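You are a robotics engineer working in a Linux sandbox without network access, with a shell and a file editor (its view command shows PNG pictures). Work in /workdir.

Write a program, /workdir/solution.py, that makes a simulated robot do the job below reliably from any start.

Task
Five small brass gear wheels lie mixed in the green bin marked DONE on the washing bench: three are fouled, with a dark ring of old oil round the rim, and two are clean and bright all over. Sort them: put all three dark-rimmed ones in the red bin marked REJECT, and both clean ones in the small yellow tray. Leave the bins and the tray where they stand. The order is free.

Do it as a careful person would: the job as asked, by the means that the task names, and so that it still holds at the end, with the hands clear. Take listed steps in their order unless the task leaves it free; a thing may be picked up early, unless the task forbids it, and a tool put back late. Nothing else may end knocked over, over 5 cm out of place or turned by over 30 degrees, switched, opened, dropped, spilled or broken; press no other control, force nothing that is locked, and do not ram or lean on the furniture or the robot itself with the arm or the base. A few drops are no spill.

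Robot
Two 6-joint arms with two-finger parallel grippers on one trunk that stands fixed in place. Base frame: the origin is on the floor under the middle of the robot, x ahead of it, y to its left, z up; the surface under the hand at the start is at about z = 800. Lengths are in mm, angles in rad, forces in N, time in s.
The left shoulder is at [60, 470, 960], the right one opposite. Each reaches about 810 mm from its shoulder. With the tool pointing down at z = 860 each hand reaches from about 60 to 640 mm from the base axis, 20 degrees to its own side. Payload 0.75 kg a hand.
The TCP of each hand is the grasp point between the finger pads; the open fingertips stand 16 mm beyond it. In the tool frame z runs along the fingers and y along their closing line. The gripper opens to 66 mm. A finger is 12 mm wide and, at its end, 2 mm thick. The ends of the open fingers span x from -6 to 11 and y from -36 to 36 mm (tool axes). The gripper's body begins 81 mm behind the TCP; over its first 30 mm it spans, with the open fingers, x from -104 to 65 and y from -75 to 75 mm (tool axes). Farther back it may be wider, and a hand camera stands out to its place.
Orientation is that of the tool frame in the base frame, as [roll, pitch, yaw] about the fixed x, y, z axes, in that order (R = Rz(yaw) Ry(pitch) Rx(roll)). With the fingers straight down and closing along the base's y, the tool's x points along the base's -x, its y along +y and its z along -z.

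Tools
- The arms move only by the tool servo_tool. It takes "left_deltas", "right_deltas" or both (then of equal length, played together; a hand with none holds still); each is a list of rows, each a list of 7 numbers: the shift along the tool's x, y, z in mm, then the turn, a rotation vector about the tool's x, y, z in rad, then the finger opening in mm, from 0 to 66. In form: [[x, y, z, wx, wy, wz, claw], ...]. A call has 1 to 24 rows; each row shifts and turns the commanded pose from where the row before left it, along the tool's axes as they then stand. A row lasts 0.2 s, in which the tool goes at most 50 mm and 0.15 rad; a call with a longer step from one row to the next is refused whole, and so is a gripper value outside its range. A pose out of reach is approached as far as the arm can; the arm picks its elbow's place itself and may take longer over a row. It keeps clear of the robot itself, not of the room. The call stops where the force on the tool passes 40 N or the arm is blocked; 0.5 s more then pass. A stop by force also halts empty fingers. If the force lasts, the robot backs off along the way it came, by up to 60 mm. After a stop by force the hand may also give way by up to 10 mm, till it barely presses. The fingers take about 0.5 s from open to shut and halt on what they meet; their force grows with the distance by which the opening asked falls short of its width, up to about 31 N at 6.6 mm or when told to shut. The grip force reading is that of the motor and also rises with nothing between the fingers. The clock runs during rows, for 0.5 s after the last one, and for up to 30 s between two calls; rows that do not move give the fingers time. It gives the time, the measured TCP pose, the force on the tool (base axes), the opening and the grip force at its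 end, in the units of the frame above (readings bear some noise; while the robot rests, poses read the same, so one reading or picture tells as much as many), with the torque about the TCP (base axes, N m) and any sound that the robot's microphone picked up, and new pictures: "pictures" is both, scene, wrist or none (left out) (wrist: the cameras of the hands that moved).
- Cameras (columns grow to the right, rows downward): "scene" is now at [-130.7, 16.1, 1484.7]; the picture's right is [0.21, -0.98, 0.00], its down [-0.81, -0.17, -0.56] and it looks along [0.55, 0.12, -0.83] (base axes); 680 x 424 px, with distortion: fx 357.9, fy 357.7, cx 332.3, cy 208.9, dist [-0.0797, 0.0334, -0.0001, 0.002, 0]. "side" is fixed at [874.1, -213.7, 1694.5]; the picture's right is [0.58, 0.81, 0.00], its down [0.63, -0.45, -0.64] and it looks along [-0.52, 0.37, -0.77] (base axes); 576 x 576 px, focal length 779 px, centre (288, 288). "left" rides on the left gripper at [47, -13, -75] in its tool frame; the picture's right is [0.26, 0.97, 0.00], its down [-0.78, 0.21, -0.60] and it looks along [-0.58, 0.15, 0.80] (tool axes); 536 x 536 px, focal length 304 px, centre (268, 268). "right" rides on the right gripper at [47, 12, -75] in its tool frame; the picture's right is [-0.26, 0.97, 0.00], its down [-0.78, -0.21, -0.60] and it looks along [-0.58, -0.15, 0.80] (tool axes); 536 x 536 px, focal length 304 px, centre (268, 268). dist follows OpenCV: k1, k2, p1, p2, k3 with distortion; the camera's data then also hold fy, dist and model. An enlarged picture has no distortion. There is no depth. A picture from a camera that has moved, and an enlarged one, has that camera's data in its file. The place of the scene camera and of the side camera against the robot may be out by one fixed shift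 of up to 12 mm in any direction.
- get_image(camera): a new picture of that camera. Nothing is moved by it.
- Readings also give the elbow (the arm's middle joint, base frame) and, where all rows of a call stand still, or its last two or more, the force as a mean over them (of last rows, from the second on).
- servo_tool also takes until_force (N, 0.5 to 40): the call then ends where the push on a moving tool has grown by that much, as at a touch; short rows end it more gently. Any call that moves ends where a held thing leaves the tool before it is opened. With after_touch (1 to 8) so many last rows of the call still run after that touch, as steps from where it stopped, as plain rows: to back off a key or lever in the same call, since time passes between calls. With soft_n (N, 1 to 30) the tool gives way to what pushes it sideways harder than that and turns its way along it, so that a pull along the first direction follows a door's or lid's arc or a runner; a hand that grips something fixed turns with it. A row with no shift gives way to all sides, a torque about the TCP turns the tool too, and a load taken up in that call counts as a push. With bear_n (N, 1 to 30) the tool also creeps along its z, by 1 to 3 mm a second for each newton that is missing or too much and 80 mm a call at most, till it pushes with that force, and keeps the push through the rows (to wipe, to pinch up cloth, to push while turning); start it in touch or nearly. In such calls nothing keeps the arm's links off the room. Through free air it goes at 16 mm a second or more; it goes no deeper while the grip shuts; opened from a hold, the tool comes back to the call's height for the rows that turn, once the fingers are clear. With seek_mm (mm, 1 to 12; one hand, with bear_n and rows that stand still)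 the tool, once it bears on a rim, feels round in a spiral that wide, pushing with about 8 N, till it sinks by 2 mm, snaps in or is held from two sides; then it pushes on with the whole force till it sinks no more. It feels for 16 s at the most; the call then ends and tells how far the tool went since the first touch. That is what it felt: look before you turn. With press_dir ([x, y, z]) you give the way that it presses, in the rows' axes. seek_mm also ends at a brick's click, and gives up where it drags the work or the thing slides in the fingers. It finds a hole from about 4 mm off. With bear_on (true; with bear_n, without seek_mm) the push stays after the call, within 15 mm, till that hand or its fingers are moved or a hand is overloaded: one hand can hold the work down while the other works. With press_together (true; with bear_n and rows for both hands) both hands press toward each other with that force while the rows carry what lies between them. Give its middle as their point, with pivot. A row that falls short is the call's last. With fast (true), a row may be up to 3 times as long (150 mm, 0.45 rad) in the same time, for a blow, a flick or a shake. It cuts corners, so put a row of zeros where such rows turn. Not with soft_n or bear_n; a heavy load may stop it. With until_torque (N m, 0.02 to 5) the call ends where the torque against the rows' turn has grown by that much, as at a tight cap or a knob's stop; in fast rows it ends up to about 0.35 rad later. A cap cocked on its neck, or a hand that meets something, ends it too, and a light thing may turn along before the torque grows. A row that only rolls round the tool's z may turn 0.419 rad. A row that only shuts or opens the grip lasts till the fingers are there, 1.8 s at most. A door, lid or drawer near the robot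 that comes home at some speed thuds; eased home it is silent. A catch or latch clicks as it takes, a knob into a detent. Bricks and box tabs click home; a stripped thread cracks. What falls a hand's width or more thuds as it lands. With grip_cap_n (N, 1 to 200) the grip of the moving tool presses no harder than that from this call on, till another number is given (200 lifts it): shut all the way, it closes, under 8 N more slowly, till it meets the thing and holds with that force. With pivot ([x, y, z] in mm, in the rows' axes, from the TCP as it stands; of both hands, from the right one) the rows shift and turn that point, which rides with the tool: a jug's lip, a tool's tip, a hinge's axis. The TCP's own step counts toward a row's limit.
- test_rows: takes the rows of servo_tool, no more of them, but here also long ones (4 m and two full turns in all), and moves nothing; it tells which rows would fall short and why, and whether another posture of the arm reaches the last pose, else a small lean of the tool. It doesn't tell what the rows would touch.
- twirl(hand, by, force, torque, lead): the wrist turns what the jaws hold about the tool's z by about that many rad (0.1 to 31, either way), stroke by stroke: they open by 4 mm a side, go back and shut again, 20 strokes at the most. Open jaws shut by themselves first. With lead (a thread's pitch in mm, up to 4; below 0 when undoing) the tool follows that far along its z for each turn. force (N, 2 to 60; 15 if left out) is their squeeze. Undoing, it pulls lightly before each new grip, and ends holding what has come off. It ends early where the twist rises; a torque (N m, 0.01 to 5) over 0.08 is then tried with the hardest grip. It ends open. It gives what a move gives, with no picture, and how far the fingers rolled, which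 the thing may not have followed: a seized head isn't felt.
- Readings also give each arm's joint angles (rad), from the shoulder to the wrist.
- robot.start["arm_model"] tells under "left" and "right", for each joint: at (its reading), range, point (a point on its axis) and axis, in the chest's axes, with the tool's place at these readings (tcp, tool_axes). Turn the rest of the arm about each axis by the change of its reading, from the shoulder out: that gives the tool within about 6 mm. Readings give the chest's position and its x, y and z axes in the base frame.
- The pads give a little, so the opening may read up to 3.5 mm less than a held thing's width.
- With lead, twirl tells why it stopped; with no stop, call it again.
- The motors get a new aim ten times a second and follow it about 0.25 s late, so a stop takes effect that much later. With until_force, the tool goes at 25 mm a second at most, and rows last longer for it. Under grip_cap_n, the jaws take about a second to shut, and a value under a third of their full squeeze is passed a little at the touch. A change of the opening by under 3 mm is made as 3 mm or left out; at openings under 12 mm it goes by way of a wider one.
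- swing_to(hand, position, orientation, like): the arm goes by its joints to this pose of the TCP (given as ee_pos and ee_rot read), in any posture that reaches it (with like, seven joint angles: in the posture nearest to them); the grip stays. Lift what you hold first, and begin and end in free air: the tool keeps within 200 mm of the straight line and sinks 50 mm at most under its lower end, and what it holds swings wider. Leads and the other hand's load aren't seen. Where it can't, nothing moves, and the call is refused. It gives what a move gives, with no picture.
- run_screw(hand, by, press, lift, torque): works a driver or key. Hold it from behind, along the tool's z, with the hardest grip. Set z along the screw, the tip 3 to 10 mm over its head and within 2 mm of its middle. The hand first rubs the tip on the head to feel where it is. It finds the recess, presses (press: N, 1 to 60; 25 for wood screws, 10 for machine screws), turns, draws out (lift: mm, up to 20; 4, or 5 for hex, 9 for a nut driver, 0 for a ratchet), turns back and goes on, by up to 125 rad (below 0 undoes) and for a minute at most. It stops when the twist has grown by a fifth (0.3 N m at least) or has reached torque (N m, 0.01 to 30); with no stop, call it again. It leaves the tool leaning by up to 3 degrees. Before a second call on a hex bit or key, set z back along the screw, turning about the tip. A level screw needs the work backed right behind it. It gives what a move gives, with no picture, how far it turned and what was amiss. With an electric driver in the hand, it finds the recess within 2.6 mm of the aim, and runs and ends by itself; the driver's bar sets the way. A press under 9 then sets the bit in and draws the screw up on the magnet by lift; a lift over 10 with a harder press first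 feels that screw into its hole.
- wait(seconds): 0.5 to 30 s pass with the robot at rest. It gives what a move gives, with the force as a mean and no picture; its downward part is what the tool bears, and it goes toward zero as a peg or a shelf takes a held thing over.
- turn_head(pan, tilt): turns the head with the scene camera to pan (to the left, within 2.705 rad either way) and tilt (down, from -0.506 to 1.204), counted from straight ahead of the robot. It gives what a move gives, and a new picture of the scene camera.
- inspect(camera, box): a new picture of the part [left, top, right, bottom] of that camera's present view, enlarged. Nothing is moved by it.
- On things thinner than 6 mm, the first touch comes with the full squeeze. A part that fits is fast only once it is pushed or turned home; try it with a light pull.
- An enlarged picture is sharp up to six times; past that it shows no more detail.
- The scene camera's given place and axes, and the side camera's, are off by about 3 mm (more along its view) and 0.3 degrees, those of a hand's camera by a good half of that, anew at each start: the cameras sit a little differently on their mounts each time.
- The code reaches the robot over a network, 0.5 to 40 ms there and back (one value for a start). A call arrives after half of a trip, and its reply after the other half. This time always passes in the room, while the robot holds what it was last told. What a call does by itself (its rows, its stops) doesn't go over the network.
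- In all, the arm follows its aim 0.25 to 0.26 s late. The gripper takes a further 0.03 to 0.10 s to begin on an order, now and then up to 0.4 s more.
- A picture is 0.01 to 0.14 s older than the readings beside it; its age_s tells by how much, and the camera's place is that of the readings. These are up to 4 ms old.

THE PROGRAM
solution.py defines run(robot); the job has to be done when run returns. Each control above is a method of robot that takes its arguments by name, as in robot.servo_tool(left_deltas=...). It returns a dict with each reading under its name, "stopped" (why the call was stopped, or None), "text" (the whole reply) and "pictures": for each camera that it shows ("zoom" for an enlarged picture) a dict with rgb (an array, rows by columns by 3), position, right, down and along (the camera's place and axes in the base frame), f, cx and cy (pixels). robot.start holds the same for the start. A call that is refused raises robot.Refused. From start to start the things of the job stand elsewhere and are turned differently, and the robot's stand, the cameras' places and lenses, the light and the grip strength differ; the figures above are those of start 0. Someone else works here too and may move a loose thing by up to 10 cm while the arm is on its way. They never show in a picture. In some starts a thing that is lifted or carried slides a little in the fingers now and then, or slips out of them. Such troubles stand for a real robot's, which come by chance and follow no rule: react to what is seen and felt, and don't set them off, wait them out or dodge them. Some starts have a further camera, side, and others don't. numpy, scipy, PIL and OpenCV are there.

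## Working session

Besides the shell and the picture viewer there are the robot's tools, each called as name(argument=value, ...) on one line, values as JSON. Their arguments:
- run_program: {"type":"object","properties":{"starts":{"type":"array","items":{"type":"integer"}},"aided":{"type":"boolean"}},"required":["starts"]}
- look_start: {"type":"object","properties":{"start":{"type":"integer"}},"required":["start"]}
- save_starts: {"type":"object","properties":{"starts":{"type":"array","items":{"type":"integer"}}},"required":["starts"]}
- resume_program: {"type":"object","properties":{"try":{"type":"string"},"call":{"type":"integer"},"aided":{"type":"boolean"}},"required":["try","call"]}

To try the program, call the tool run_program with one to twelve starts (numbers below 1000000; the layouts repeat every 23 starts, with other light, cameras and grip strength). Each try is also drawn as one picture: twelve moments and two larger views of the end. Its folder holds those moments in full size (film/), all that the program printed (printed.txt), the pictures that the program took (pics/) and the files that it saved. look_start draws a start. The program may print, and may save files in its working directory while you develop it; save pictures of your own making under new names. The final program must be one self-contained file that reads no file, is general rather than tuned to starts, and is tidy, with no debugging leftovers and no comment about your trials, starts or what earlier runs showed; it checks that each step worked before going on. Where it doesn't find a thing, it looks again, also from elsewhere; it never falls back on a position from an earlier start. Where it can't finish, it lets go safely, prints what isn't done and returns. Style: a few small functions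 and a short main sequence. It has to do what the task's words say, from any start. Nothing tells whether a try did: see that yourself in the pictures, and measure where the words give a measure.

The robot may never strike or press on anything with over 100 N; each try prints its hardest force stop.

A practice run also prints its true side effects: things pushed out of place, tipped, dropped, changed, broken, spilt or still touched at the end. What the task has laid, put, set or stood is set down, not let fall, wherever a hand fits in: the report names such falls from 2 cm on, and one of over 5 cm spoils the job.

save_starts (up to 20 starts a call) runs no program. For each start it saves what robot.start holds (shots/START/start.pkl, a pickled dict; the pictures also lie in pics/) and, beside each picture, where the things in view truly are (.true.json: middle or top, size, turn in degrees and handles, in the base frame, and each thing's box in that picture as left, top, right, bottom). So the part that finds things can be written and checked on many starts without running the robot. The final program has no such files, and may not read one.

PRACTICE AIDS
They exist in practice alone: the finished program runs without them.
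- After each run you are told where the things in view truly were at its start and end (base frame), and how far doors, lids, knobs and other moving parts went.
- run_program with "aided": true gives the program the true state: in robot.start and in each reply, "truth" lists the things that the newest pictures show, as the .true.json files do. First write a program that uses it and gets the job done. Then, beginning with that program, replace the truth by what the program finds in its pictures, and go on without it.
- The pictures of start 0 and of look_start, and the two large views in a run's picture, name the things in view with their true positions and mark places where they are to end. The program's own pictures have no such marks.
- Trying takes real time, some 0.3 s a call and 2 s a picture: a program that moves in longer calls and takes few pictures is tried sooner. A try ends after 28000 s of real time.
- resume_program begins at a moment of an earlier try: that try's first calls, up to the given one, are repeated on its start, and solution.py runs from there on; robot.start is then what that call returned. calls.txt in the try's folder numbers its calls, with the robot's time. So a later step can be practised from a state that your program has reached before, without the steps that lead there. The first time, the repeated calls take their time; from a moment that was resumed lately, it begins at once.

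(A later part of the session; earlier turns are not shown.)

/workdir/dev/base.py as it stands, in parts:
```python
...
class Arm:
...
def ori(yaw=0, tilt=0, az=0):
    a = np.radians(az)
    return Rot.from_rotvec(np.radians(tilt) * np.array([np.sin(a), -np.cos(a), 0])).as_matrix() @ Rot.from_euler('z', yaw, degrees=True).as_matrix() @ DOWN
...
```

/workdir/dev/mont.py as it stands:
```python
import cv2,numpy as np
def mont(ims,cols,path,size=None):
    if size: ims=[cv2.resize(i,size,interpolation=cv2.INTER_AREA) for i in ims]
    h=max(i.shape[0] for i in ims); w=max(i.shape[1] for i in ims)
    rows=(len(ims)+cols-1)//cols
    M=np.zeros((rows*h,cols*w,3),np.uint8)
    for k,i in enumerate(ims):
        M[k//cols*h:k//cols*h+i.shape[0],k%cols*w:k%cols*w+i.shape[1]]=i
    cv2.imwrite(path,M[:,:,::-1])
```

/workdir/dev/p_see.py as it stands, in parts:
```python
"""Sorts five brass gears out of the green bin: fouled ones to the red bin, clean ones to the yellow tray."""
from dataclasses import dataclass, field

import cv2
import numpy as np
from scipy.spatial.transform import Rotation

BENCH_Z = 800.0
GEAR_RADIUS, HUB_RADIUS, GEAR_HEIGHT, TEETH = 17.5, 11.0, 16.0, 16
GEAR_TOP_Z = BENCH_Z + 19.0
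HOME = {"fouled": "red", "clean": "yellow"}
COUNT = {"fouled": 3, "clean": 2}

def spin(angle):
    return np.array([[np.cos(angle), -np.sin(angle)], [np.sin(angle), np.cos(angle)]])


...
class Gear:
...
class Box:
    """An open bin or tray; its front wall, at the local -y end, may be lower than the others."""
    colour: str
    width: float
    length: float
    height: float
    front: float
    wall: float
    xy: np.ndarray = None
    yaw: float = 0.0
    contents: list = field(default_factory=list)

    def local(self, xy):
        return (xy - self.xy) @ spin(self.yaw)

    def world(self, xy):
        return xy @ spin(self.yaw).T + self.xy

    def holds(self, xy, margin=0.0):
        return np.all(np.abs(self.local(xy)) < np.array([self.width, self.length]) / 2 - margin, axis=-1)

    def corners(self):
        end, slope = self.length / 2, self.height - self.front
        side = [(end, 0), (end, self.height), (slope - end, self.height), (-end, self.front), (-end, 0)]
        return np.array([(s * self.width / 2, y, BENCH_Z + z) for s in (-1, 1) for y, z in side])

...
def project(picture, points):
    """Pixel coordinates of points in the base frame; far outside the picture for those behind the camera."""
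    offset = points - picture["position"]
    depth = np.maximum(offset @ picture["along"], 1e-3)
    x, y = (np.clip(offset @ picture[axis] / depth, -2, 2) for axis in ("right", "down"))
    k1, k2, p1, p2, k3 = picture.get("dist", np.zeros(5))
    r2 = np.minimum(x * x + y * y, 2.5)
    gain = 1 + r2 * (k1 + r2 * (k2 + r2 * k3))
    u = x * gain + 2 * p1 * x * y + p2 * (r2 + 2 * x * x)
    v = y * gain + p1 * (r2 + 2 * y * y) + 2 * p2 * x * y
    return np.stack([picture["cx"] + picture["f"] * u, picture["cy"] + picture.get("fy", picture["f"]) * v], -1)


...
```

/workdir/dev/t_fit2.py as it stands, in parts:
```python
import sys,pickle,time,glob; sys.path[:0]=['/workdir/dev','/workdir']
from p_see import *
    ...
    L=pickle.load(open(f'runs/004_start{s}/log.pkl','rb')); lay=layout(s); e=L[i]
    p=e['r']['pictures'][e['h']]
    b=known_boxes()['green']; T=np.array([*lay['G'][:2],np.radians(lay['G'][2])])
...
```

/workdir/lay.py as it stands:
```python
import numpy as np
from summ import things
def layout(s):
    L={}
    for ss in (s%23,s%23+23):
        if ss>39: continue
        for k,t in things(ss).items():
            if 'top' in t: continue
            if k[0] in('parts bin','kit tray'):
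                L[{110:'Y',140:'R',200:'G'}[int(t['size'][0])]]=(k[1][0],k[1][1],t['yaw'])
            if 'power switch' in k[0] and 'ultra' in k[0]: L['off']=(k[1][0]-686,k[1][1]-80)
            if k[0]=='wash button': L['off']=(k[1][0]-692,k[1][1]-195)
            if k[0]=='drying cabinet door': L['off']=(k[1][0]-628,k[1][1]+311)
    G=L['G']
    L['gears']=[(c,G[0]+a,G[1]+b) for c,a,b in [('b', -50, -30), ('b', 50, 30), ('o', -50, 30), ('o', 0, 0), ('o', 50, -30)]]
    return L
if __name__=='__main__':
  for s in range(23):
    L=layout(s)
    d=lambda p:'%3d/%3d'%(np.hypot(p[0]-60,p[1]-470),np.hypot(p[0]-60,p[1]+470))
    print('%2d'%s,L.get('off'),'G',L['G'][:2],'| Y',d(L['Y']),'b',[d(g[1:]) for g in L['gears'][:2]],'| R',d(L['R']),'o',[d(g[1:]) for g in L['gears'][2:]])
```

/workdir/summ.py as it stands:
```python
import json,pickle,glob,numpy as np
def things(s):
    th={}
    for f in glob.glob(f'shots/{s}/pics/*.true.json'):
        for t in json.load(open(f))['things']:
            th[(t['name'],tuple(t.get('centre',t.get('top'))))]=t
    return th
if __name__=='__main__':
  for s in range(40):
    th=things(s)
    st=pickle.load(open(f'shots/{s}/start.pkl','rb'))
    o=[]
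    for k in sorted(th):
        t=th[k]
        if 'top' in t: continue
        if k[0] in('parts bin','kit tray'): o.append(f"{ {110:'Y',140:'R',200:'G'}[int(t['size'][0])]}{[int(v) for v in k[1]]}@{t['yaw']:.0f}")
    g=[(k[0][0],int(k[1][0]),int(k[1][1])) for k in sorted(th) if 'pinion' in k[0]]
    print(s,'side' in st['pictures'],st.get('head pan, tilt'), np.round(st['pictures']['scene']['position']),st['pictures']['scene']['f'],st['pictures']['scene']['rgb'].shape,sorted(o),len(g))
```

View /workdir/pics/a.png

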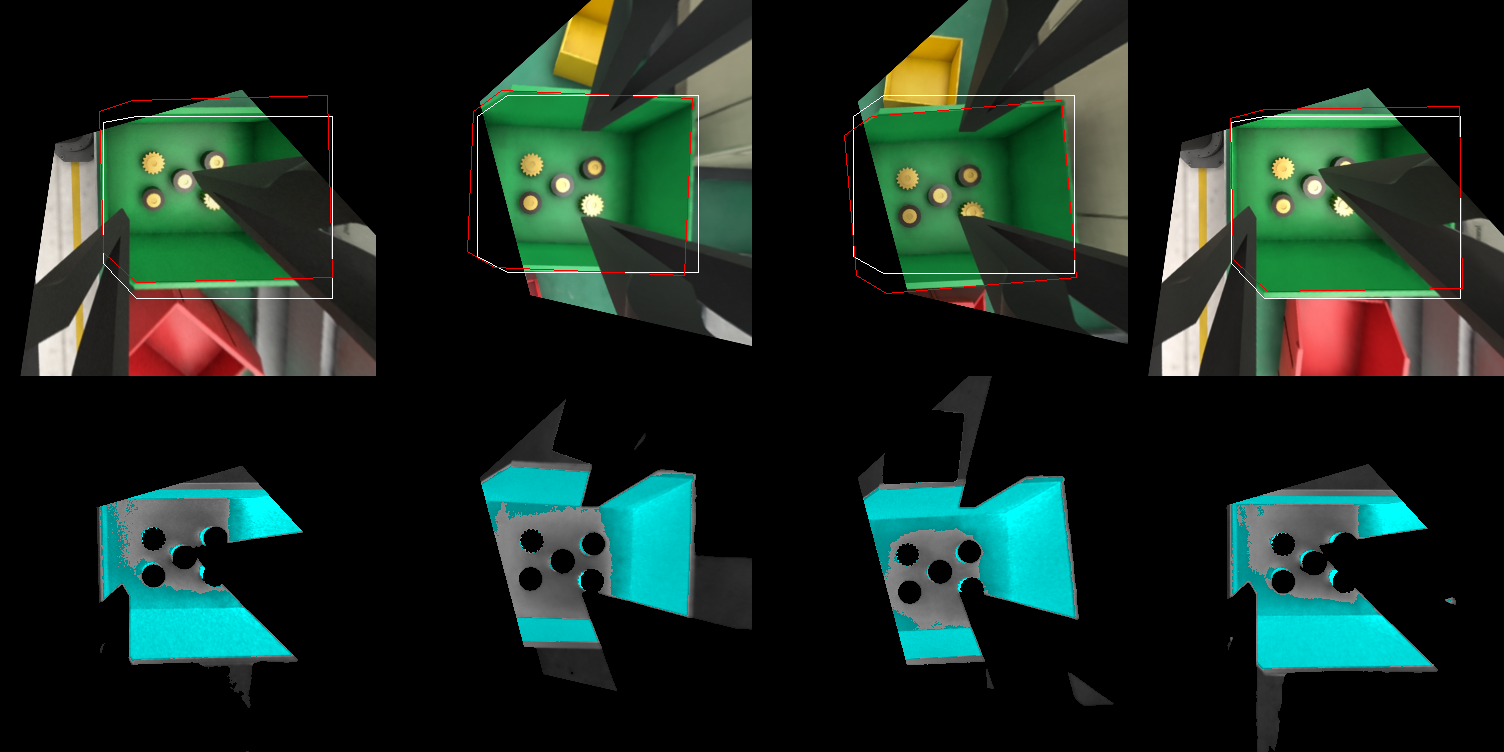

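```bash
cd /workdir; python3 - <<'E'
s=open('dev/p_see.py').read()
s=s.replace("from dataclasses import dataclass, field\n","from dataclasses import dataclass\n")
s=s.replace("from scipy.spatial.transform import Rotation\n","from scipy.optimize import linear_sum_assignment\nfrom scipy.spatial.transform import Rotation\n")
s=s.replace("    contents: list = field(default_factory=list)\n","")
s=s.replace('''def spin(angle):''','''class Trouble(Exception):
    """A step didn't work out."""


def spin(angle):''')
s=s.replace('''    def corners(self):''','''    def slots(self):
        """Places for gears, in the box's own axes. In the small tray they go round the middle, so that two fit."""
        if self.length < 8 * GEAR_RADIUS:
            return [spin(turn) @ (23, 0) for turn in np.radians(np.arange(0, 360, 45))]
        return [np.array([x, y]) for x in (-25, 0, 25) for y in (-56, -28, 0, 28, 56)]

    def corners(self):''')
open('dev/p_see.py','w').write(s)
E
cat > dev/p_scene.py <<'E'


# ---------------------------------------------------------------- what is known of the scene

class Scene:
    """Where the boxes and the gears are, in the terms of the arms' own readings."""

    def __init__(self):
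        self.boxes = {"green": Box("green", 200, 260, 90, 45, 4), "red": Box("red", 140, 200, 70, 35, 4),
                      "yellow": Box("yellow", 110, 110, 40, 40, 3)}
        self.gears = []
        self.offset = np.zeros(2)  # from the scene camera's places to the arms'
        self.back = 480.0  # cabinets stand behind the green bin: the gripper's body keeps before this x

    def box_at(self, xy):
        return next((box for box in self.boxes.values() if box.xy is not None and box.holds(xy)), None)

    def floor_at(self, xy):
        box = self.box_at(xy)
        return BENCH_Z + (box.wall if box else 0)

    def unsorted(self):
        return [gear for gear in self.gears if self.box_at(gear.xy) is not self.boxes[HOME[gear.kind]]]

    def complete(self):
        return all(box.xy is not None for box in self.boxes.values()) and len(self.gears) == sum(COUNT.values())

    def put_box(self, box, pose):
        """Sets a box's place; the gears in it go along."""
        if box.xy is not None:
            period = np.pi / 2 if box.width == box.length else np.pi
            turn = (pose[2] - box.yaw + period / 2) % period - period / 2
            for gear in self.gears:
                if box.holds(gear.xy):
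                    gear.xy = pose[:2] + spin(turn) @ (gear.xy - box.xy)
        elif box.colour == "green":
            self.back = pose[0] + box.length / 2 - 14
        box.xy, box.yaw = pose[:2], pose[2]

    def shift(self, by):
        self.offset, self.back = self.offset + by, self.back + by[0]
        for thing in [*self.boxes.values(), *self.gears]:
            thing.xy = thing.xy + by

    def note(self, seen):
        """Takes each gear seen for the nearest known one of its kind, or for one still missing; returns these."""
        noted = []
        for kind, count in COUNT.items():
            new, old = ([gear for gear in gears if gear.kind == kind] for gears in (seen, self.gears))
            cost = [[np.linalg.norm(a.xy - b.xy) ** 0.5 for b in old] + [5] * (count - len(old)) for a in new]
            for i, j in zip(*linear_sum_assignment(cost)) if new else []:
                if j < len(old):
                    old[j].xy = new[i].xy
                else:
                    self.gears.append(new[i])
                noted.append(old[j] if j < len(old) else new[i])
        return noted

    def clearance(self, points, but=None):
        """How far each point stays from the walls and the gears nearby."""
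        middle = points.reshape(-1, 3)[:, :2].mean(0)
        room = np.full(points.shape[:-1], 50.0)
        for box in self.boxes.values():
            if box.holds(middle, -140):
                room = np.minimum(room, box.clearance(points))
        low = points[..., 2] < GEAR_TOP_Z + 25
        for gear in self.gears:
            if gear is not but:
                beside = np.linalg.norm(points[low, :2] - gear.xy, axis=-1) - GEAR_RADIUS
                room[low] = np.minimum(room[low], np.maximum(beside, points[low, 2] - GEAR_TOP_Z))
        return room
E
cat > dev/p_plan.py <<'E'


# ---------------------------------------------------------------- the shape and the reach of an arm
# A pose is [x, y, z, lean toward +x, lean toward +y, turn about the vertical] of the point between the fingertips.

SHOULDER = {"left": np.array([60.0, 470.0, 960.0]), "right": np.array([60.0, -470.0, 960.0])}
LINK, WRIST_TO_TIPS, TCP_TO_TIPS = 303.0, 210.0, 10.0
MAX_STRETCH = 594.0
GRASP_OPENING, RELEASE_OPENING = 54.0, 45.0
LEANS = np.radians([(pitch, roll) for pitch in range(-32, 33, 8) for roll in (-6, 0, 6)])
TURNS = np.radians(np.arange(-150, 151, 15))


def tool_axes(pose):
    lean_x, lean_y, turn = np.reshape(pose, (-1, 6))[:, 3:].T
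    rotation = Rotation.from_rotvec(np.c_[lean_y, -lean_x, 0 * turn]) * Rotation.from_rotvec(np.outer(turn, (0, 0, 1)))
    return (rotation.as_matrix() * (-1, 1, -1)).reshape(*np.shape(pose)[:-1], 3, 3)


def block(near, far):
    """Points along the edges of a block between two rectangles (x from, x to, y from, y to, z) in the tool frame."""
    near, far = (np.array([(r[i], r[j], r[4] - TCP_TO_TIPS) for i, j in ((0, 2), (1, 2), (1, 3), (0, 3))]) for r in (near, far))
    edges = [*zip(near, np.roll(near, 1, 0)), *zip(near, far)]
    return np.vstack([np.linspace(a, b, int(np.linalg.norm(a - b) / 12) + 2) for a, b in edges])


def fingers(opening):
    half = opening / 2
    tip, middle, root = (-6, 6, half, half + 2, 16), (-26, 26, half, half + 28, -42), (-28, 30, half, half + 28, -72)
    finger = np.vstack([block(tip, middle), block(middle, root)])
    return np.vstack([finger, finger * (1, -1, 1)])


BODY = np.vstack([block((*rectangle, near), (*rectangle, far)) for rectangle, near, far in (
    ((-28, 28, -76, 76), -72, -102), ((41, 65, -25, 25), -72, -97),
    ((-115, -62, -22, 22), -88, -137), ((-42, 35, -35, 35), -102, -230))])


def placed(points, pose):
    return points @ np.swapaxes(tool_axes(pose), -1, -2) + pose[..., None, :3]


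def posture(hand, pose):
    """How far the wrist is from the shoulder, how far it is bent and how far it is rolled."""
    x, y, z = np.moveaxis(tool_axes(pose), -1, 0)
    wrist = pose[..., :3] - WRIST_TO_TIPS * z - SHOULDER[hand]
    stretch, bearing = np.linalg.norm(wrist, axis=-1), np.arctan2(wrist[..., 1], wrist[..., 0])
    slope = np.arcsin(wrist[..., 2] / stretch) - np.arccos(np.minimum(stretch / (2 * LINK), 1))
    forearm = np.stack([np.cos(slope) * np.cos(bearing), np.cos(slope) * np.sin(bearing), np.sin(slope)], -1)
    hinge = np.cross(forearm, z)
    return stretch, np.arccos((forearm * z).sum(-1)), np.arctan2((hinge * x).sum(-1), (hinge * y).sum(-1))


def bearing(hand, xy):
    return np.arctan2(*(xy - SHOULDER[hand][:2])[::-1])


def eased(hand, pose, back):
    """The pose, leaned outward as far as the reach needs and, above the boxes, kept away from the cabinets."""
    pose = pose.copy()
    for _ in range(4):
        way = bearing(hand, pose[:2])
        pose[3:5] += spin(way)[:, 0] * max(posture(hand, pose)[0] - MAX_STRETCH, 0) / WRIST_TO_TIPS
        pose[5] = np.clip(pose[5], way - 2.8, way + 2.8)
    pose[0] -= max(placed(BODY, pose)[:, 0].max() - back, 0) * np.clip((pose[2] - 870) / 50, 0, 1)
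    return pose


# ---------------------------------------------------------------- choosing the moves

@dataclass(eq=False)
class Move:
    """One hand takes a gear to one of some spots, which are given in a box's axes."""
    cost: float
    hand: str
    gear: Gear
    box: Box
    spots: list
    grasp: np.ndarray


def tightness(room):
    return np.where(room < 1, np.inf, (np.maximum(20 - room, 0) / 4) ** 2)


def hand_options(scene, hand, xy, opening, gear=None, turn=0.0):
    """For each of LEANS, the cost and the pose of the best way to have the fingers round a gear at xy."""
    pitch, roll = LEANS.T[..., None]
    turns = bearing(hand, xy) + TURNS
    height = scene.floor_at(xy) + 8 + 5 * np.abs(pitch) + opening / 2 * np.abs(roll)
    poses = np.stack(np.broadcast_arrays(*xy, height, pitch * np.cos(turns) - roll * np.sin(turns),
                                         pitch * np.sin(turns) + roll * np.cos(turns), turns), -1)
    stretch, bend, twist = posture(hand, poses)
    usable = (stretch < MAX_STRETCH - 4) & (bend > 0.45) & (bend < 1.95) & (np.abs(twist) < 2.75)
    cost = np.where(usable, (pitch / 0.3) ** 2 + (roll / 0.1) ** 2 + (np.maximum(stretch - 560, 0) / 20) ** 2, np.inf)
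    if usable.any():
        low_parts = placed(np.vstack([fingers(opening), BODY[BODY[:, 2] > -115]]), poses[usable])
        cost[usable] += tightness(scene.clearance(low_parts, gear).min(-1))
        cost[usable] += tightness(scene.back + 10 - placed(BODY, poses[usable])[..., 0].max(-1))
    cost += 0.4 * np.abs(turns - turn)
    return cost.min(1), poses[np.arange(len(LEANS)), cost.argmin(1)]


def spot_options(scene, hand, xy, opening, gear=None, turn=0.0):
    """As hand_options, for setting a gear down, which needs room of its own."""
    crowding = tightness(scene.clearance(np.array([[*xy, BENCH_Z + 8]]), gear)[0] - GEAR_RADIUS)
    if np.isinf(crowding):
        return np.full(len(LEANS), np.inf), np.zeros((len(LEANS), 6))
    cost, poses = hand_options(scene, hand, xy, opening, gear, turn)
    return cost + crowding, poses


def tilting(lean):
    """The cost of setting a gear down at each of LEANS that was taken at this one."""
    tilt = np.linalg.norm(LEANS - lean[..., None, :], axis=-1)
    return np.where(tilt > 0.6, np.inf, (tilt / 0.25) ** 2)


def plan_move(scene, hand, gear, box, spots, ends, turn=0.0):
    """The best grasp for a move, given what it costs to end it at each of LEANS."""
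    cost, poses = hand_options(scene, hand, gear.xy, GRASP_OPENING, gear, turn)
    cost = cost + (tilting(LEANS) + ends).min(1)
    return Move(cost.min(), hand, gear, box, spots, poses[cost.argmin()])


def end_costs(scene, hand, gear, box, spots):
    return np.min([spot_options(scene, hand, box.world(spot), RELEASE_OPENING, gear)[0] for spot in spots], 0)


def relay_spots(scene):
    """Spots in the green bin or on the bench beside it that both hands can reach."""
    green = scene.boxes["green"]
    spots = [np.array([x, y]) for x in np.arange(scene.back - 215, scene.back - 70, 22) for y in range(-154, 155, 22)]
    return [green.local(xy) for xy in spots if scene.box_at(xy) in (None, green)
            and all(np.linalg.norm(xy - shoulder[:2]) < 680 for shoulder in SHOULDER.values())]


def next_move(scene):
    """The easiest move that takes a gear home or, where that is hard, to a spot from which the other hand can."""
    moves, ends, green = [], {}, scene.boxes["green"]
    for gear in scene.unsorted():
        home = scene.boxes[HOME[gear.kind]]
        for hand in SHOULDER:
            if (hand, home) not in ends:
                ends[hand, home] = end_costs(scene, hand, None, home, home.slots())
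            moves.append(plan_move(scene, hand, gear, home, home.slots(), ends[hand, home]))
    if min(move.cost for move in moves) > RELAY_COST:
        grasps = {(hand, gear): hand_options(scene, hand, gear.xy, GRASP_OPENING, gear)
                  for hand in SHOULDER for gear in scene.unsorted()}
        for spot in relay_spots(scene):
            there = {hand: spot_options(scene, hand, green.world(spot), GRASP_OPENING)[0] for hand in SHOULDER}
            on_bench = scene.box_at(green.world(spot)) is None
            for (hand, gear), (cost, poses) in grasps.items():
                other, home = next(name for name in SHOULDER if name != hand), scene.boxes[HOME[gear.kind]]
                onward = (there[other] + (tilting(LEANS) + ends[other, home]).min(1)).min()
                cost = cost + (tilting(LEANS) + there[hand]).min(1) + onward + 6 + 2 * on_bench
                moves.append(Move(cost.min(), hand, gear, green, [spot], poses[cost.argmin()]))
    return min(moves, key=lambda move: move.cost)


def best_release(scene, hand, box, spots, lean, turn):
    """The best of the spots for the gear in the hand, and the pose for it."""
    options = [spot_options(scene, hand, box.world(spot), RELEASE_OPENING, None, turn) for spot in spots]
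    cost = np.array([cost + tilting(lean) for cost, _ in options])
    if np.isinf(cost.min()):
        raise Trouble(f"the {hand} hand has no room to set the gear down at the {box.colour} box")
    i, j = np.unravel_index(cost.argmin(), cost.shape)
    return options[i][1][j]


RELAY_COST = 12.0
E
cat > dev/t_plan.py <<'E'
import sys,time; sys.path[:0]=['/workdir/dev','/workdir']
exec(open('dev/p_see.py').read()+open('dev/p_scene.py').read()+open('dev/p_plan.py').read())
from lay import layout
np.set_printoptions(precision=0,suppress=True)
def mk(s):
    L=layout(s); sc=Scene()
    for k,b in zip('GRY',sc.boxes.values()): sc.put_box(b,np.array([*L[k][:2],np.radians(L[k][2])]))
    sc.gears=[Gear('fouled' if k=='o' else 'clean',np.array([x,y])) for k,x,y in L['gears']]
    return sc,L
def desc(sc,L,hand,p,op,gear):
    P=placed(np.vstack([fingers(op),BODY]),p); c=sc.clearance(P,gear).min()
    lean=np.degrees(spin(-p[5])@p[3:5])
    return 'p%3.0f r%2.0f y%4.0f c%2.0f b%3.0f'%(*lean,np.degrees(p[5]),c,sc.back-placed(BODY,p)[:,0].max())
if __name__=='__main__':
  for s in map(int,sys.argv[2:]):
    sc,L=mk(s); out=[]; t=time.time()
    for n in range(12):
        if not sc.unsorted(): break
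        m=next_move(sc)
        if np.isinf(m.cost): out.append('STUCK'); break
        a=desc(sc,L,m.hand,m.grasp,GRASP_OPENING,m.gear); sc.gears.remove(m.gear)
        p=best_release(sc,m.hand,m.box,m.spots,spin(-m.grasp[5])@m.grasp[3:5],m.grasp[5])
        b=desc(sc,L,m.hand,p,RELEASE_OPENING,None)
        box=sc.box_at(p[:2])
        if sys.argv[1]=='v': print(s,m.hand[0],m.gear.kind[0],m.gear.xy,'%.0f'%m.cost,a,'->',box.colour[0] if box else 'B',p[:2],b)
        out.append('%s%s%s %.0f'%(m.hand[0],m.gear.kind[0],box.colour[0].upper() if box else 'B',m.cost))
        sc.gears.append(Gear(m.gear.kind,p[:2]))
    print(s,' | '.join(out),'%.1fs'%(time.time()-t))
E
python3 dev/t_plan.py s $(seq 0 22)
```

```text
0 lfR 3 | lfR 3 | lfR 10 | lcB 25 | rcY 14 | lcB 30 | rcY 16 13.4s
1 lfR 10 | rcY 19 | rfG 22 | lfR 14 | rcY 32 | rfG 58 | lfR 47 13.9s
2 lfR 3 | lfR 4 | lfR 9 | lcB 42 | rcY 29 | STUCK 7.1s
3 lfR 3 | lfR 3 | lfR 19 | lcB 33 | rcY 15 | lcB 37 | rcY 16 8.8s
4 rfR 6 | rcY 14 | rfR 14 | rcY 21 | rfR 47 8.1s
5 lfR 2 | lfR 4 | lcY 27 | lcY 35 | lfR 40 6.7s
6 lfR 2 | lfR 3 | lfR 10 | lcY 23 | lcY 35 8.0s
7 rcY 16 | rcY 22 | rfR 24 | rfR 25 | STUCK 5.9s
8 lfR 3 | lfR 5 | lfR 10 | lcY 21 | lcY 30 8.1s
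9 lfR 2 | lfR 3 | lfR 9 | lcY 18 | lcB 32 | rcY 20 12.2s
10 lfR 6 | lfR 11 | rcY 16 | lfR 18 | STUCK 8.4s
11 lfR 3 | lfR 4 | rcY 26 | lfR 39 | lcB 52 | rcY 38 16.4s
12 lfR 3 | lfR 3 | lfR 11 | lcY 17 | lcY 29 6.6s
13 lfR 13 | rcY 16 | rcY 24 | rfG 27 | lfR 16 | rfG 38 | lfR 16 10.8s
14 lfR 3 | lfR 4 | lfR 15 | lcY 17 | lcY 27 8.4s
15 rcY 16 | rfR 17 | rcY 21 | rfR 27 | STUCK 7.8s
16 rfR 15 | rfR 16 | rcY 20 | rcY 32 | rfR 44 8.0s
17 rfR 10 | rcY 22 | rfR 24 | rcY 41 | rfB 77 | lfR 41 6.8s
18 rcY 14 | rcY 22 | STUCK 4.4s
19 rfR 4 | rfR 4 | rcY 23 | rfR 43 | rcY 49 6.8s
20 lfR 3 | lfR 5 | rcY 18 | lfR 22 | lcG 32 | rcY 19 11.4s
21 lfR 10 | lfR 15 | rcY 18 | rcY 34 | rfG 52 | lfR 42 19.6s
22 lfR 3 | lfR 4 | lfR 9 | STUCK 5.6s
```

```bash
cd /workdir; python3 dev/t_plan.py v 2 7 10 15 18 22; cat > dev/t_why.py <<'E'
import sys; sys.argv=sys.argv[:1]+sys.argv[1:]
exec(open('dev/t_plan.py').read().split("if __name__")[0])
s,hand,gi=int(sys.argv[1]),sys.argv[2],int(sys.argv[3])
sc,L=mk(s); g=sc.gears[gi]; sc.gears=[g]; print(g,L['G'],L['R'],L['Y'])
rows=[]
for p in range(-40,41,4):
  for r in range(-18,19,6):
    for t in range(-155,156,5):
        turn=bearing(hand,g.xy)+np.radians(t); lean=spin(turn)@np.radians([p,r])
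        pose=np.r_[g.xy,812+5*abs(np.radians(p))+27*abs(np.radians(r)),lean,turn]
        st,be,tw=posture(hand,pose)
        if st>594 or be<.45 or be>2.1 or abs(tw)>2.85: continue
        cf=sc.clearance(placed(fingers(54),pose),g).min(); cb=sc.clearance(placed(BODY,pose),g).min(); b=sc.back+10-placed(BODY,pose)[:,0].max()
        rows.append((min(cf,cb,b),p,r,t,st,cf,cb,b))
rows=np.array(sorted(rows,reverse=True))
for r in (0,6,12,18): print(r,rows[np.abs(rows[:,2])==r][:3])
E
python3 dev/t_why.py 22 left 1; python3 dev/t_why.py 7 right 4;  python3 dev/t_why.py 10 left 1
```

```text
2 l f [505. 138.] 3 p  0 r 0 y-187 c16 b 49 -> r [453. 355.] p  0 r 0 y-121 c21 b 89
2 l f [455. 168.] 4 p  0 r 0 y  83 c19 b 87 -> r [401. 375.] p  0 r 0 y -16 c13 b104
2 l f [555. 108.] 9 p 16 r 6 y -66 c18 b  4 -> r [505. 335.] p  8 r 0 y -17 c13 b 13
2 l c [455. 108.] 42 p 16 r-0 y -88 c19 b 90 -> B [406. -88.] p 24 r-0 y -58 c21 b155
2 r c [406. -88.] 29 p-16 r 0 y   3 c32 b 63 -> y [602. -62.] p-32 r 0 y 187 c 3 b  4
2 lfR 3 | lfR 4 | lfR 9 | lcB 42 | rcY 29 | STUCK 6.2s
7 r c [ 455. -227.] 16 p  8 r-0 y-118 c14 b 79 -> y [ 449. -446.] p  8 r-0 y-116 c 8 b 85
7 r c [ 555. -167.] 22 p 16 r-6 y  61 c12 b  6 -> y [ 473. -406.] p  8 r-0 y  54 c 9 b 71
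7 r f [ 505. -197.] 24 p  0 r 0 y -43 c20 b 17 -> r [503.   5.] p-24 r-0 y 197 c 3 b 86
7 r f [ 455. -167.] 25 p 16 r 0 y  97 c23 b 83 -> r [446.  66.] p 24 r 0 y  39 c 2 b111
7 rcY 16 | rcY 22 | rfR 24 | rfR 25 | STUCK 4.1s
10 l f [455.  41.] 6 p  0 r-6 y 103 c13 b 94 -> r [435. 243.] p  0 r 0 y 104 c21 b106
10 l f [505.  11.] 11 p 24 r-6 y  14 c15 b 51 -> r [379. 250.] p  8 r-0 y-185 c14 b161
10 r c [455. -19.] 16 p -0 r 6 y -71 c16 b 94 -> y [ 491. -244.] p  8 r-0 y -47 c10 b 46
10 l f [555. -19.] 18 p 32 r 6 y -60 c12 b 19 -> r [491. 236.] p  8 r 0 y -14 c11 b 28
10 lfR 6 | lfR 11 | rcY 16 | lfR 18 | STUCK 7.6s
15 r c [ 405. -181.] 16 p  0 r 0 y-110 c14 b 85 -> y [ 443. -389.] p -8 r 0 y -78 c 9 b 45
15 r f [ 455. -151.] 17 p -8 r 0 y 174 c16 b 61 -> r [377.  89.] p-16 r-6 y 210 c 8 b142
15 r c [ 505. -121.] 21 p 16 r-6 y  68 c17 b  3 -> y [ 455. -433.] p  8 r 0 y -70 c 8 b 39
15 r f [ 405. -121.] 27 p 16 r-0 y  90 c21 b 90 -> r [421. 125.] p 32 r-6 y  59 c 3 b105
15 rcY 16 | rfR 17 | rcY 21 | rfR 27 | STUCK 7.4s
18 r c [ 455. -132.] 14 p  0 r 0 y-109 c14 b 85 -> y [ 502. -400.] p  8 r-0 y-126 c10 b 32
18 r c [555. -72.] 22 p 24 r-6 y  54 c13 b 18 -> y [ 530. -362.] p  8 r 0 y  58 c 9 b 18
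18 rcY 14 | rcY 22 | STUCK 4.2s
22 l f [455. 129.] 3 p  0 r 0 y-176 c16 b 49 -> r [400. 361.] p  0 r 0 y-108 c20 b 90
22 l f [405. 159.] 4 p  0 r 0 y  78 c19 b 86 -> r [344. 358.] p  0 r 0 y   8 c13 b110
22 l f [505.  99.] 9 p 16 r 6 y -55 c13 b 10 -> r [456. 364.] p  8 r-0 y   0 c14 b 15
22 lfR 3 | lfR 4 | lfR 9 | STUCK 5.0s
Gear(kind='clean', xy=array([505., 159.])) (455.0, 129.0, -90.0) (400.0, 361.0, -87.0) (557.0, -57.0, 112.0)
0 [[ 19.  28.   0.  90. 553.  32.  19.  22.]
 [ 18.  24.   0.  90. 551.  29.  18.  18.]
 [ 18.  28.   0.  85. 545.  32.  18.  23.]]
6 [[ 24.  28.  -6.  95. 541.  35.  24.  26.]
 [ 24.  28.  -6.  90. 533.  31.  24.  30.]
 [ 23.  24.  -6.  95. 538.  32.  23.  23.]]
12 [[ 29.  24. -12. 100. 526.  34.  30.  29.]
 [ 28.  28. -12.  95. 521.  32.  28.  36.]
 [ 26.  24. -12. 105. 534.  36.  27.  26.]]
18 [[ 32.  20. -18. 110. 517.  38.  32.  33.]
 [ 31.  16. -18. 110. 511.  35.  31.  31.]
 [ 30.  16. -18. 115. 518.  40.  31.  30.]]
Gear(kind='fouled', xy=array([ 555., -227.])) (505.0, -197.0, -90.0) (465.0, 46.0, 43.0) (461.0, -426.0, -122.0)
0 [[ 19.  24.   0. -80. 545.  30.  19.  19.]
 [ 19.  28.   0. -80. 545.  32.  19.  23.]
 [ 18.  28.   0. -85. 553.  30.  18.  18.]]
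6 [[ 25.  28.   6. -85. 532.  35.  25.  27.]
 [ 24.  24.   6. -85. 531.  31.  24.  24.]
 [ 24.  28.   6. -80. 524.  30.  24.  31.]]
12 [[ 29.  24.  12. -90. 518.  33.  29.  30.]
 [ 27.  24.  12. -95. 526.  36.  27.  27.]
 [ 27.  28.  12. -85. 511.  31.  27.  36.]]
18 [[  33.   20.   18. -100.  510.   37.   33.   33.]
 [  31.   16.   18. -100.  506.   34.   31.   31.]
 [  31.   24.   18.  -95.  506.   35.   31.   38.]]
Gear(kind='clean', xy=array([555.,  41.])) (505.0, 11.0, -90.0) (435.0, 243.0, 83.0) (475.0, -227.0, 43.0)
0 [[   2.   40.    0.   55.  588.   16.    2.   46.]
 [   2.  -40.    0. -125.  588.   16.    2.   73.]
 [   1.   36.    0.   55.  593.   15.    1.   36.]]
6 [[   6.  -20.   -6.  135.  593.    8.    6.   10.]
 [   2.  -36.   -6. -135.  592.   18.    2.   68.]
 [   2.   36.    6.   45.  592.   18.    2.   37.]]
12 [[ 11. -16. -12. 130. 588.  16.  11.  17.]
 [  9. -16. -12. 135. 587.  12.   9.  19.]
 [  7. -20. -12. 135. 577.   7.   8.  20.]]
18 [[ 10. -16. -18. 130. 572.  16.  10.  27.]
 [  8.  -8. -18. 130. 590.  26.   8.  28.]
 [  8.  -8. -18. 125. 589.  21.   8.  24.]]
```

```bash
cd /workdir; cat > dev/t_shape.py <<'E'
import sys,pickle; sys.path[:0]=['/workdir/dev','/workdir']
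exec(open('dev/p_see.py').read()+open('dev/p_scene.py').read()+open('dev/p_plan.py').read())
from mont import mont
L=pickle.load(open('runs/004_start0/log.pkl','rb'))
ims=[]
for e in L:
    if e['tag']=='zoom':
        p=e['r']['pictures']['zoom']; t,R=e['pose']
        # resample on the plane through the TCP facing the camera, tool z to the right
        v=t-70*R[:,2]-p['position']; a=0 if abs(R[:,1]@v)>abs(R[:,0]@v) else 1
        zz,aa=np.meshgrid(np.arange(-170,50,.33),np.arange(-125,110,.33))
        P=t+zz[...,None]*R[:,2]+aa[...,None]*R[:,a]
        uv=(project(p,P)-.5).astype(np.float32)
        im=cv2.remap(p['rgb'],uv[...,0],uv[...,1],cv2.INTER_CUBIC); im=(255*(im/255.)**.55).astype(np.uint8)
        for z in range(-160,41,20):
            x=int((z+170)/.33); cv2.line(im,(x,0),(x,8),(255,0,0)); cv2.putText(im,str(z),(x-12,22),0,.4,(255,0,0))
            for y in range(-120,101,20): cv2.circle(im,(x,int((y+125)/.33)),1,(255,0,0),-1)
        for y in range(-120,101,20): cv2.putText(im,str(y),(2,int((y+125)/.33)+4),0,.4,(0,0,255))
        ims.append(im)
print(len(ims)); mont([ims[0],ims[2]],2,'pics/a.png')
E
python3 dev/t_shape.py
```

```text
4
```

View /workdir/pics/a.png

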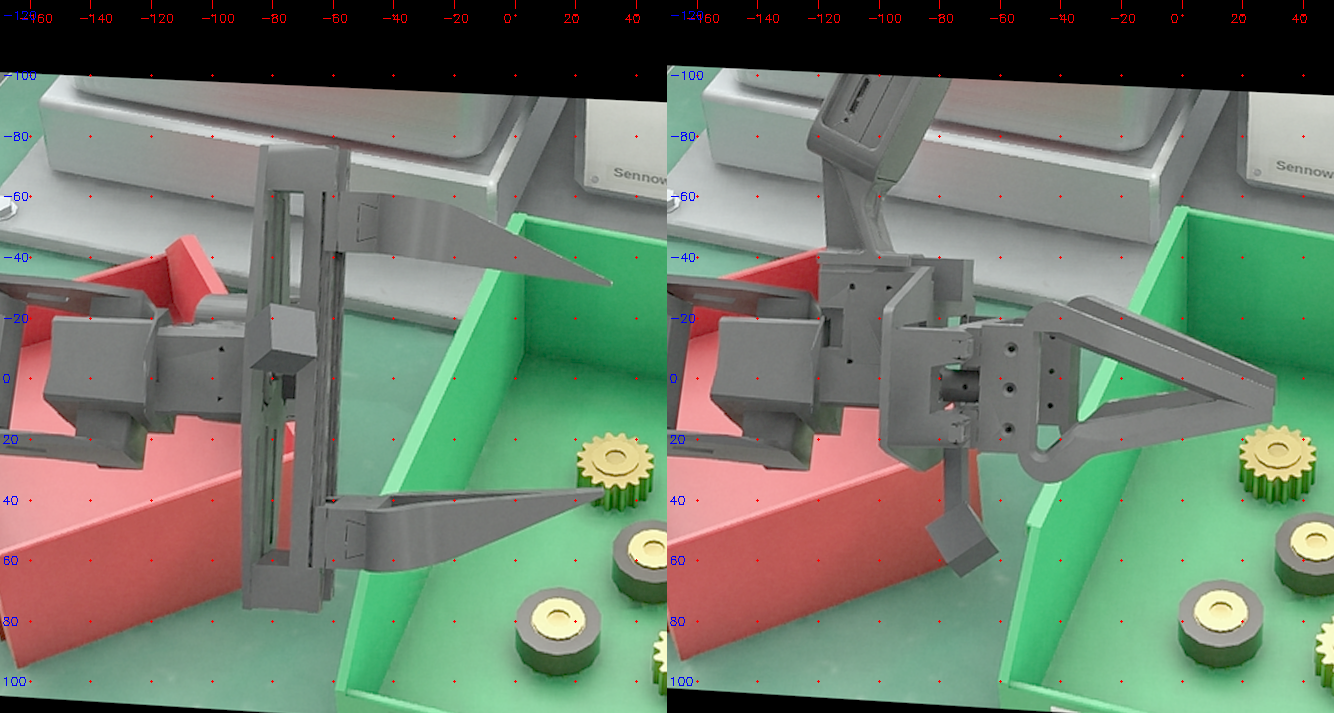

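```bash
cd /workdir; cat > dev/e3.py <<'E'
def run(robot):
    a, b = Arm(robot, 'left'), Arm(robot, 'right')
    b.go([230, -600, 1060], ori(), tag='park')
    S = np.array([60, 470, 960.]); az = np.arctan2(-500, 290)
    def at(stretch, z, tilt=0):
        R = ori(-60, tilt, np.degrees(az)); wz = z - 200 * R[2, 2] - 960
        r = np.sqrt(stretch ** 2 - wz ** 2)
        return S + [r * np.cos(az), r * np.sin(az), wz] + 200 * R[:, 2], R
    def go(st, z, tilt=0, **k):
        r = a.go(*at(st, z, tilt), 54, tag='s%d z%d' % (st, z), **k)
        return r
    for st in (560, 580, 590, 596, 601, 590):
        go(st, 960)
    for st, z in ((596, 960), (596, 870), (596, 830), (601, 830), (590, 830), (596, 830), (596, 960), (596, 830)):
        go(st, z)
    r = go(585, 770, until_force=12)
    for i in range(2):
        r = robot.servo_tool(left_deltas=[[0, 0, 0, 0, 0, 0, 54]], pictures='none'); print(r['left_ee_pos'], r['left_contact_force'])
    r = robot.servo_tool(left_deltas=[[0, 0, -25, 0, 0, 0, 54]] * 4, pictures='none'); print('up100', r['left_ee_pos'])
    r = robot.servo_tool(left_deltas=[[0, 0, 10, 0, 0, 0, 54]] * 4, pictures='none'); print('down40', r['left_ee_pos'])
    print(list(robot.get_image(camera='left')))
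    for box in ([250, 100, 400, 250], [200, 100, 500, 200]):
        z = robot.inspect(camera='scene', box=box)['pictures']['zoom']; print(z['rgb'].shape, z['f'])
E
cat dev/base.py dev/e3.py > solution.py
```

```text
(no output)
```

run_program(starts=[14], aided=true)

```text
start 14: the program ran to its end; ended at 23 s after 23 calls; force stops 1, the hardest at 40 N; side effects: kit cup is still touched; picture: runs/005_start14/film.png
truly, at the start (base frame, mm): oily pinion middle [455.0, 163.0, 812.0], turned 90.0 degrees; inspection reject bin top [475.0, 436.0, 804.0], turned -153.0 degrees; oily pinion middle [405.0, 193.0, 812.0], turned 90.0 degrees; oily pinion middle [505.0, 133.0, 812.0], turned 90.0 degrees; brass pinion middle [405.0, 133.0, 812.0], turned 90.0 degrees; first kit tray top [363.0, -49.0, 803.0], turned 126.0 degrees; brass pinion middle [505.0, 193.0, 812.0], turned 90.0 degrees; drying heat dial middle [636.0, -555.0, 1025.0], turned to 0.0 degrees (shut 0.0, open 120.0); drying cabinet door middle [628.0, -311.0, 1000.0], turned to 0.0 degrees (shut 0.0, open 110.0); parts bin middle [475.0, 436.0, 835.0], turned -153.0 degrees; parts bin middle [455.0, 163.0, 845.0], turned -90.0 degrees; cleaner lid middle [738.0, 390.0, 953.0], turned to -0.0 degrees (shut 0.0, open 100.0); wash button middle [692.0, 195.0, 962.0], slid to -0.0 (shut 0.0, open 4.0)
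truly, at the end (base frame, mm): oily pinion middle [455.0, 163.0, 812.0], turned 90.0 degrees; inspection reject bin top [475.0, 436.0, 804.0], turned -153.0 degrees; oily pinion middle [405.0, 193.0, 812.0], turned 90.0 degrees; oily pinion middle [505.0, 133.0, 812.0], turned 90.0 degrees; brass pinion middle [405.0, 133.0, 812.0], turned 90.0 degrees; first kit tray top [363.0, -48.0, 803.0], turned 126.0 degrees; brass pinion middle [505.0, 193.0, 812.0], turned 90.0 degrees; kit tray middle [363.0, -48.0, 820.0], turned 124.0 degrees; parts bin middle [455.0, 163.0, 845.0], turned -90.0 degrees; washing bench first drawer middle [498.0, 120.0, 676.0], slid to 0.0 (shut 0.0, open 331.0); ultrasonic cleaner power switch middle [686.0, 80.0, 957.0], turned to 0.0 degrees (shut 0.0, open 90.0); wash time dial middle [686.0, 140.0, 882.0], turned to 0.0 degrees (shut 0.0, open 60.0); drying cabinet power switch middle [636.0, -665.0, 1025.0], turned to 0.0 degrees (shut 0.0, open 90.0); sponge middle [430.0, -880.0, 816.0]; drying heat dial middle [636.0, -555.0, 1025.0], turned to 0.0 degrees (shut 0.0, open 120.0); wash button middle [692.0, 195.0, 962.0], slid to -0.0 (shut 0.0, open 4.0)
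truly, parts that move: drying heat dial turns from 0 (shut) to 120 (open) degrees: 0 at the start, 0 to 0 on the way, 0 at the end; drying cabinet door turns from 0 (shut) to 110 (open) degrees: 0 at the start, 0 to 0 on the way, 0 at the end; cleaner lid turns from 0 (shut) to 100 (open) degrees: -0 at the start, -0 to -0 on the way, -0 at the end; wash button slides from 0 (shut) to 4 (open) mm: -0 at the start, -0 to -0 on the way, -0 at the end; washing bench first drawer slides from 0 (shut) to 331 (open) mm: 0 at the start, 0 to 0 on the way, 0 at the end; ultrasonic cleaner power switch turns from 0 (shut) to 90 (open) degrees: 0 at the start, 0 to 0 on the way, 0 at the end; wash time dial turns from 0 (shut) to 60 (open) degrees: 0 at the start, 0 to 0 on the way, 0 at the end; drying cabinet power switch turns from 0 (shut) to 90 (open) degrees: 0 at the start, 0 to 0 on the way, 0 at the end
park right t 2.2 cmd [ 230. -600. 1060.] err [ 2.6 -1.3 -0.4] rot err [ 0.5 -0.  -0. ] F [8.9, -7.9, 5.3] w 66.0 0.1 None
s560 z960 left t 5.6 cmd [322.4  17.5 960. ] err [ 1.9  2.  -1.4] rot err [ 0.6 -0.5  0.3] F [-12.3, 22.8, -6.0] w 53.9 0.1 None
s580 z960 left t 6.3 cmd [333.1  -0.9 960. ] err [ 1.5  2.5 -2.4] rot err [ 0.7 -0.5  0.3] F [-13.3, 25.5, -6.4] w 53.9 0.1 None
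s590 z960 left t 7.1 cmd [338.5 -10.2 960. ] err [ 1.5  2.  -3. ] rot err [ 0.7 -0.5  0.2] F [-15.6, 28.0, -8.4] w 53.9 0.1 None
s596 z960 left t 7.8 cmd [341.7 -15.7 960. ] err [ 1.5  2.1 -1.8] rot err [ 0.7 -0.5  0.2] F [-16.7, 29.2, -8.6] w 53.9 0.0 None
s601 z960 left t 8.5 cmd [344.3 -20.3 960. ] err [ 1.5  2.1 -3.2] rot err [ 0.9 -0.4  0.2] F [-16.2, 27.8, -6.9] w 53.9 0.0 None
s590 z960 left t 9.2 cmd [338.5 -10.2 960. ] err [  3.   -0.8 -20.4] rot err [2.2 0.2 0.1] F [18.1, -30.9, 4.6] w 53.9 0.0 None
s596 z960 left t 10.0 cmd [341.7 -15.7 960. ] err [ 1.5  1.6 -2.8] rot err [ 0.7 -0.6  0.1] F [-18.3, 29.9, -8.3] w 53.9 0.0 None
s596 z870 left t 11.3 cmd [353.9 -36.7 870. ] err [ 2.1  3.4 -0.6] rot err [ 1.2 -0.3  0.1] F [-16.7, 29.1, -1.8] w 53.9 0.0 None
s596 z830 left t 12.3 cmd [357. -42. 830.] err [ 2.6  2.  -0.9] rot err [ 1.  -0.4 -0. ] F [-16.2, 25.5, 1.8] w 53.9 0.1 None
s601 z830 left t 13.0 cmd [359.5 -46.3 830. ] err [ 2.7  2.2 -3.1] rot err [ 1.  -0.4  0.1] F [-15.7, 25.7, 1.0] w 53.9 0.1 None
s590 z830 left t 13.8 cmd [353.9 -36.8 830. ] err [  2.6   1.9 -16.7] rot err [1.8 0.1 0.2] F [17.5, -31.1, -0.5] w 53.9 0.0 None
s596 z830 left t 14.5 cmd [357. -42. 830.] err [ 2.7  1.9 -1.3] rot err [ 0.7 -0.5  0.2] F [-18.2, 30.4, 0.2] w 53.9 0.0 None
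s596 z960 left t 16.0 cmd [341.7 -15.7 960. ] err [  2.8   2.3 -27.9] rot err [2.9 0.8 0.4] F [-0.4, 2.5, -8.2] w 53.9 0.0 None
s596 z830 left t 17.5 cmd [357. -42. 830.] err [ 2.   3.2 -1.6] rot err [ 1.2 -0.3  0.2] F [-16.8, 29.5, 1.9] w 53.9 0.2 None
s585 z770 left t 18.7 cmd [353.5 -36.  770. ] err [ 7.1 -5.7 59.5] rot err [ 0.8 -0.4 -0.1] F [-16.9, 29.1, -0.2] w 53.9 0.1 stopped in row 1 (left hand): the force on the tool changed by as much as was asked; the commanded pose now lies on the row's line, as far along as the tool got
[360.4, -41.1, 823.4] [17.2, -29.7, 4.7]
[360.4, -41.1, 823.4] [17.7, -29.9, 5.2]
up100 [358.3, -37.7, 882.8]
down40 [355.8, -33.9, 826.6]
['stopped', 'text', 'taken', 'truth', 'pictures']
(423, 680, 3) 980.2
(423, 680, 3) 780.1
```

```bash
cd /workdir; python3 - <<'E'
s=open('dev/p_plan.py').read()
s=s.replace("(-26, 26, half, half + 28, -42), (-28, 30, half, half + 28, -72)","(-28, 28, half, half + 28, -50), (-22, 22, half, half + 28, -79)")
s=s.replace("((-28, 28, -76, 76), -72, -102), ((41, 65, -25, 25), -72, -97),","((-21, 21, -76, 76), -79, -110), ((41, 65, -22, 22), -75, -97),")
s=s.replace("((-42, 35, -35, 35), -102, -230))","((-42, 35, -35, 35), -100, -230))")
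open('dev/p_plan.py','w').write(s)
E
python3 dev/t_plan.py s $(seq 0 22); python3 - <<'E'
import sys; sys.path.insert(0,'/workdir')
from lay import layout
for s in range(23):
    L=layout(s); print(s,'Y',L['Y'][0]-L['G'][0],L['Y'][1]-L['off'][1],L['Y'][2],'R',L['R'][0]-L['G'][0],L['R'][1]-L['off'][1],L['R'][2],'Gy',L['G'][1]-L['off'][1])
E
```

```text
0 lfR 3 | lfR 3 | lfR 8 | lcB 23 | rcY 13 | lcB 27 | rcY 14 12.8s
1 lfR 10 | rcY 18 | rfG 18 | lfR 10 | rcY 28 | rfG 51 | lfR 40 12.2s
2 lfR 3 | lfR 4 | lfR 37 | lcB 39 | rcY 27 | STUCK 7.0s
3 lfR 3 | lfR 4 | lfR 16 | lcB 32 | rcY 14 | lcB 36 | rcY 15 7.5s
4 rfR 5 | rfR 12 | rcY 13 | rcY 16 | rfR 36 6.7s
5 lfR 2 | lfR 4 | lcY 22 | lcY 34 | lfR 36 5.6s
6 lfR 2 | lfR 3 | lfR 7 | lcY 24 | lcB 31 | rcY 19 7.2s
7 rcY 14 | rcY 17 | rfR 20 | rfR 20 | STUCK 4.2s
8 lfR 3 | lfR 2 | lcY 19 | lcY 33 | lfR 37 8.4s
9 lfR 2 | lfR 2 | lfR 8 | lcY 17 | lcY 28 7.9s
10 lfR 6 | lfR 10 | rcY 16 | lfR 44 | lcG 50 | rcY 16 8.7s
11 lfR 3 | lfR 4 | rcY 22 | lfR 36 | lcB 36 | rcY 22 17.2s
12 lfR 2 | lfR 5 | lcY 16 | lcY 20 | lfR 35 8.6s
13 lfR 12 | rcY 14 | rcY 22 | rfG 26 | lfR 17 | rfG 35 | lfR 19 11.6s
14 lfR 2 | lfR 5 | lcY 16 | lcY 19 | lfR 36 7.6s
15 rcY 14 | rfR 14 | rfR 16 | rcY 16 | rfB 87 | lfR 57 9.6s
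16 rfR 12 | rfR 13 | rcY 17 | rcY 29 | rfR 43 9.5s
17 rfR 10 | rfR 16 | rcY 20 | rcY 38 | rfR 46 6.0s
18 rcY 15 | rcY 18 | STUCK 4.4s
19 rfR 3 | rfR 7 | rfR 13 | rcY 21 | rcY 36 6.6s
20 lfR 2 | lfR 5 | rcY 18 | lfR 22 | lcG 29 | rcY 18 11.0s
21 lfR 9 | rfG 13 | lfR 6 | rcY 14 | rcY 25 | rfG 41 | lfR 31 18.8s
22 lfR 3 | lfR 3 | lfR 37 | lcB 58 | rcY 47 | STUCK 11.6s
0 Y -44.0 -170.0 -12.0 R -3.0 396.0 132.0 Gy 131.0
1 Y 49.0 -319.0 105.0 R -82.0 166.0 -14.0 Gy -88.0
2 Y 76.0 -70.0 -114.0 R -52.0 355.0 -111.0 Gy 138.0
3 Y -59.0 -131.0 154.0 R 1.0 451.0 75.0 Gy 141.0
4 Y -19.0 -406.0 100.0 R -49.0 -9.0 92.0 Gy -213.0
5 Y -60.0 -127.0 -147.0 R -7.0 379.0 -6.0 Gy 133.0
6 Y -15.0 -118.0 161.0 R -41.0 393.0 -175.0 Gy 111.0
7 Y -44.0 -376.0 -122.0 R -40.0 96.0 43.0 Gy -147.0
8 Y -87.0 -100.0 100.0 R 25.0 379.0 6.0 Gy 116.0
9 Y 15.0 -97.0 179.0 R -31.0 398.0 154.0 Gy 110.0
10 Y -30.0 -177.0 43.0 R -70.0 293.0 83.0 Gy 61.0
11 Y 61.0 -147.0 -163.0 R 29.0 398.0 -7.0 Gy 91.0
12 Y -91.0 -48.0 65.0 R -44.0 397.0 113.0 Gy 154.0
13 Y 20.0 -393.0 154.0 R -45.0 152.0 -15.0 Gy -114.0
14 Y -92.0 -49.0 124.0 R 20.0 436.0 -153.0 Gy 163.0
15 Y -6.0 -411.0 105.0 R -56.0 107.0 129.0 Gy -151.0
16 Y 47.0 -458.0 178.0 R -56.0 123.0 44.0 Gy -164.0
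17 Y 61.0 -408.0 111.0 R -24.0 105.0 -164.0 Gy -168.0
18 Y 11.0 -381.0 144.0 R -75.0 150.0 -180.0 Gy -102.0
19 Y 67.0 -487.0 -167.0 R -9.0 15.0 99.0 Gy -201.0
20 Y -35.0 -158.0 179.0 R 15.0 293.0 72.0 Gy 62.0
21 Y 41.0 -319.0 -105.0 R -32.0 115.0 -85.0 Gy -138.0
22 Y 102.0 -57.0 112.0 R -55.0 361.0 -87.0 Gy 129.0
```

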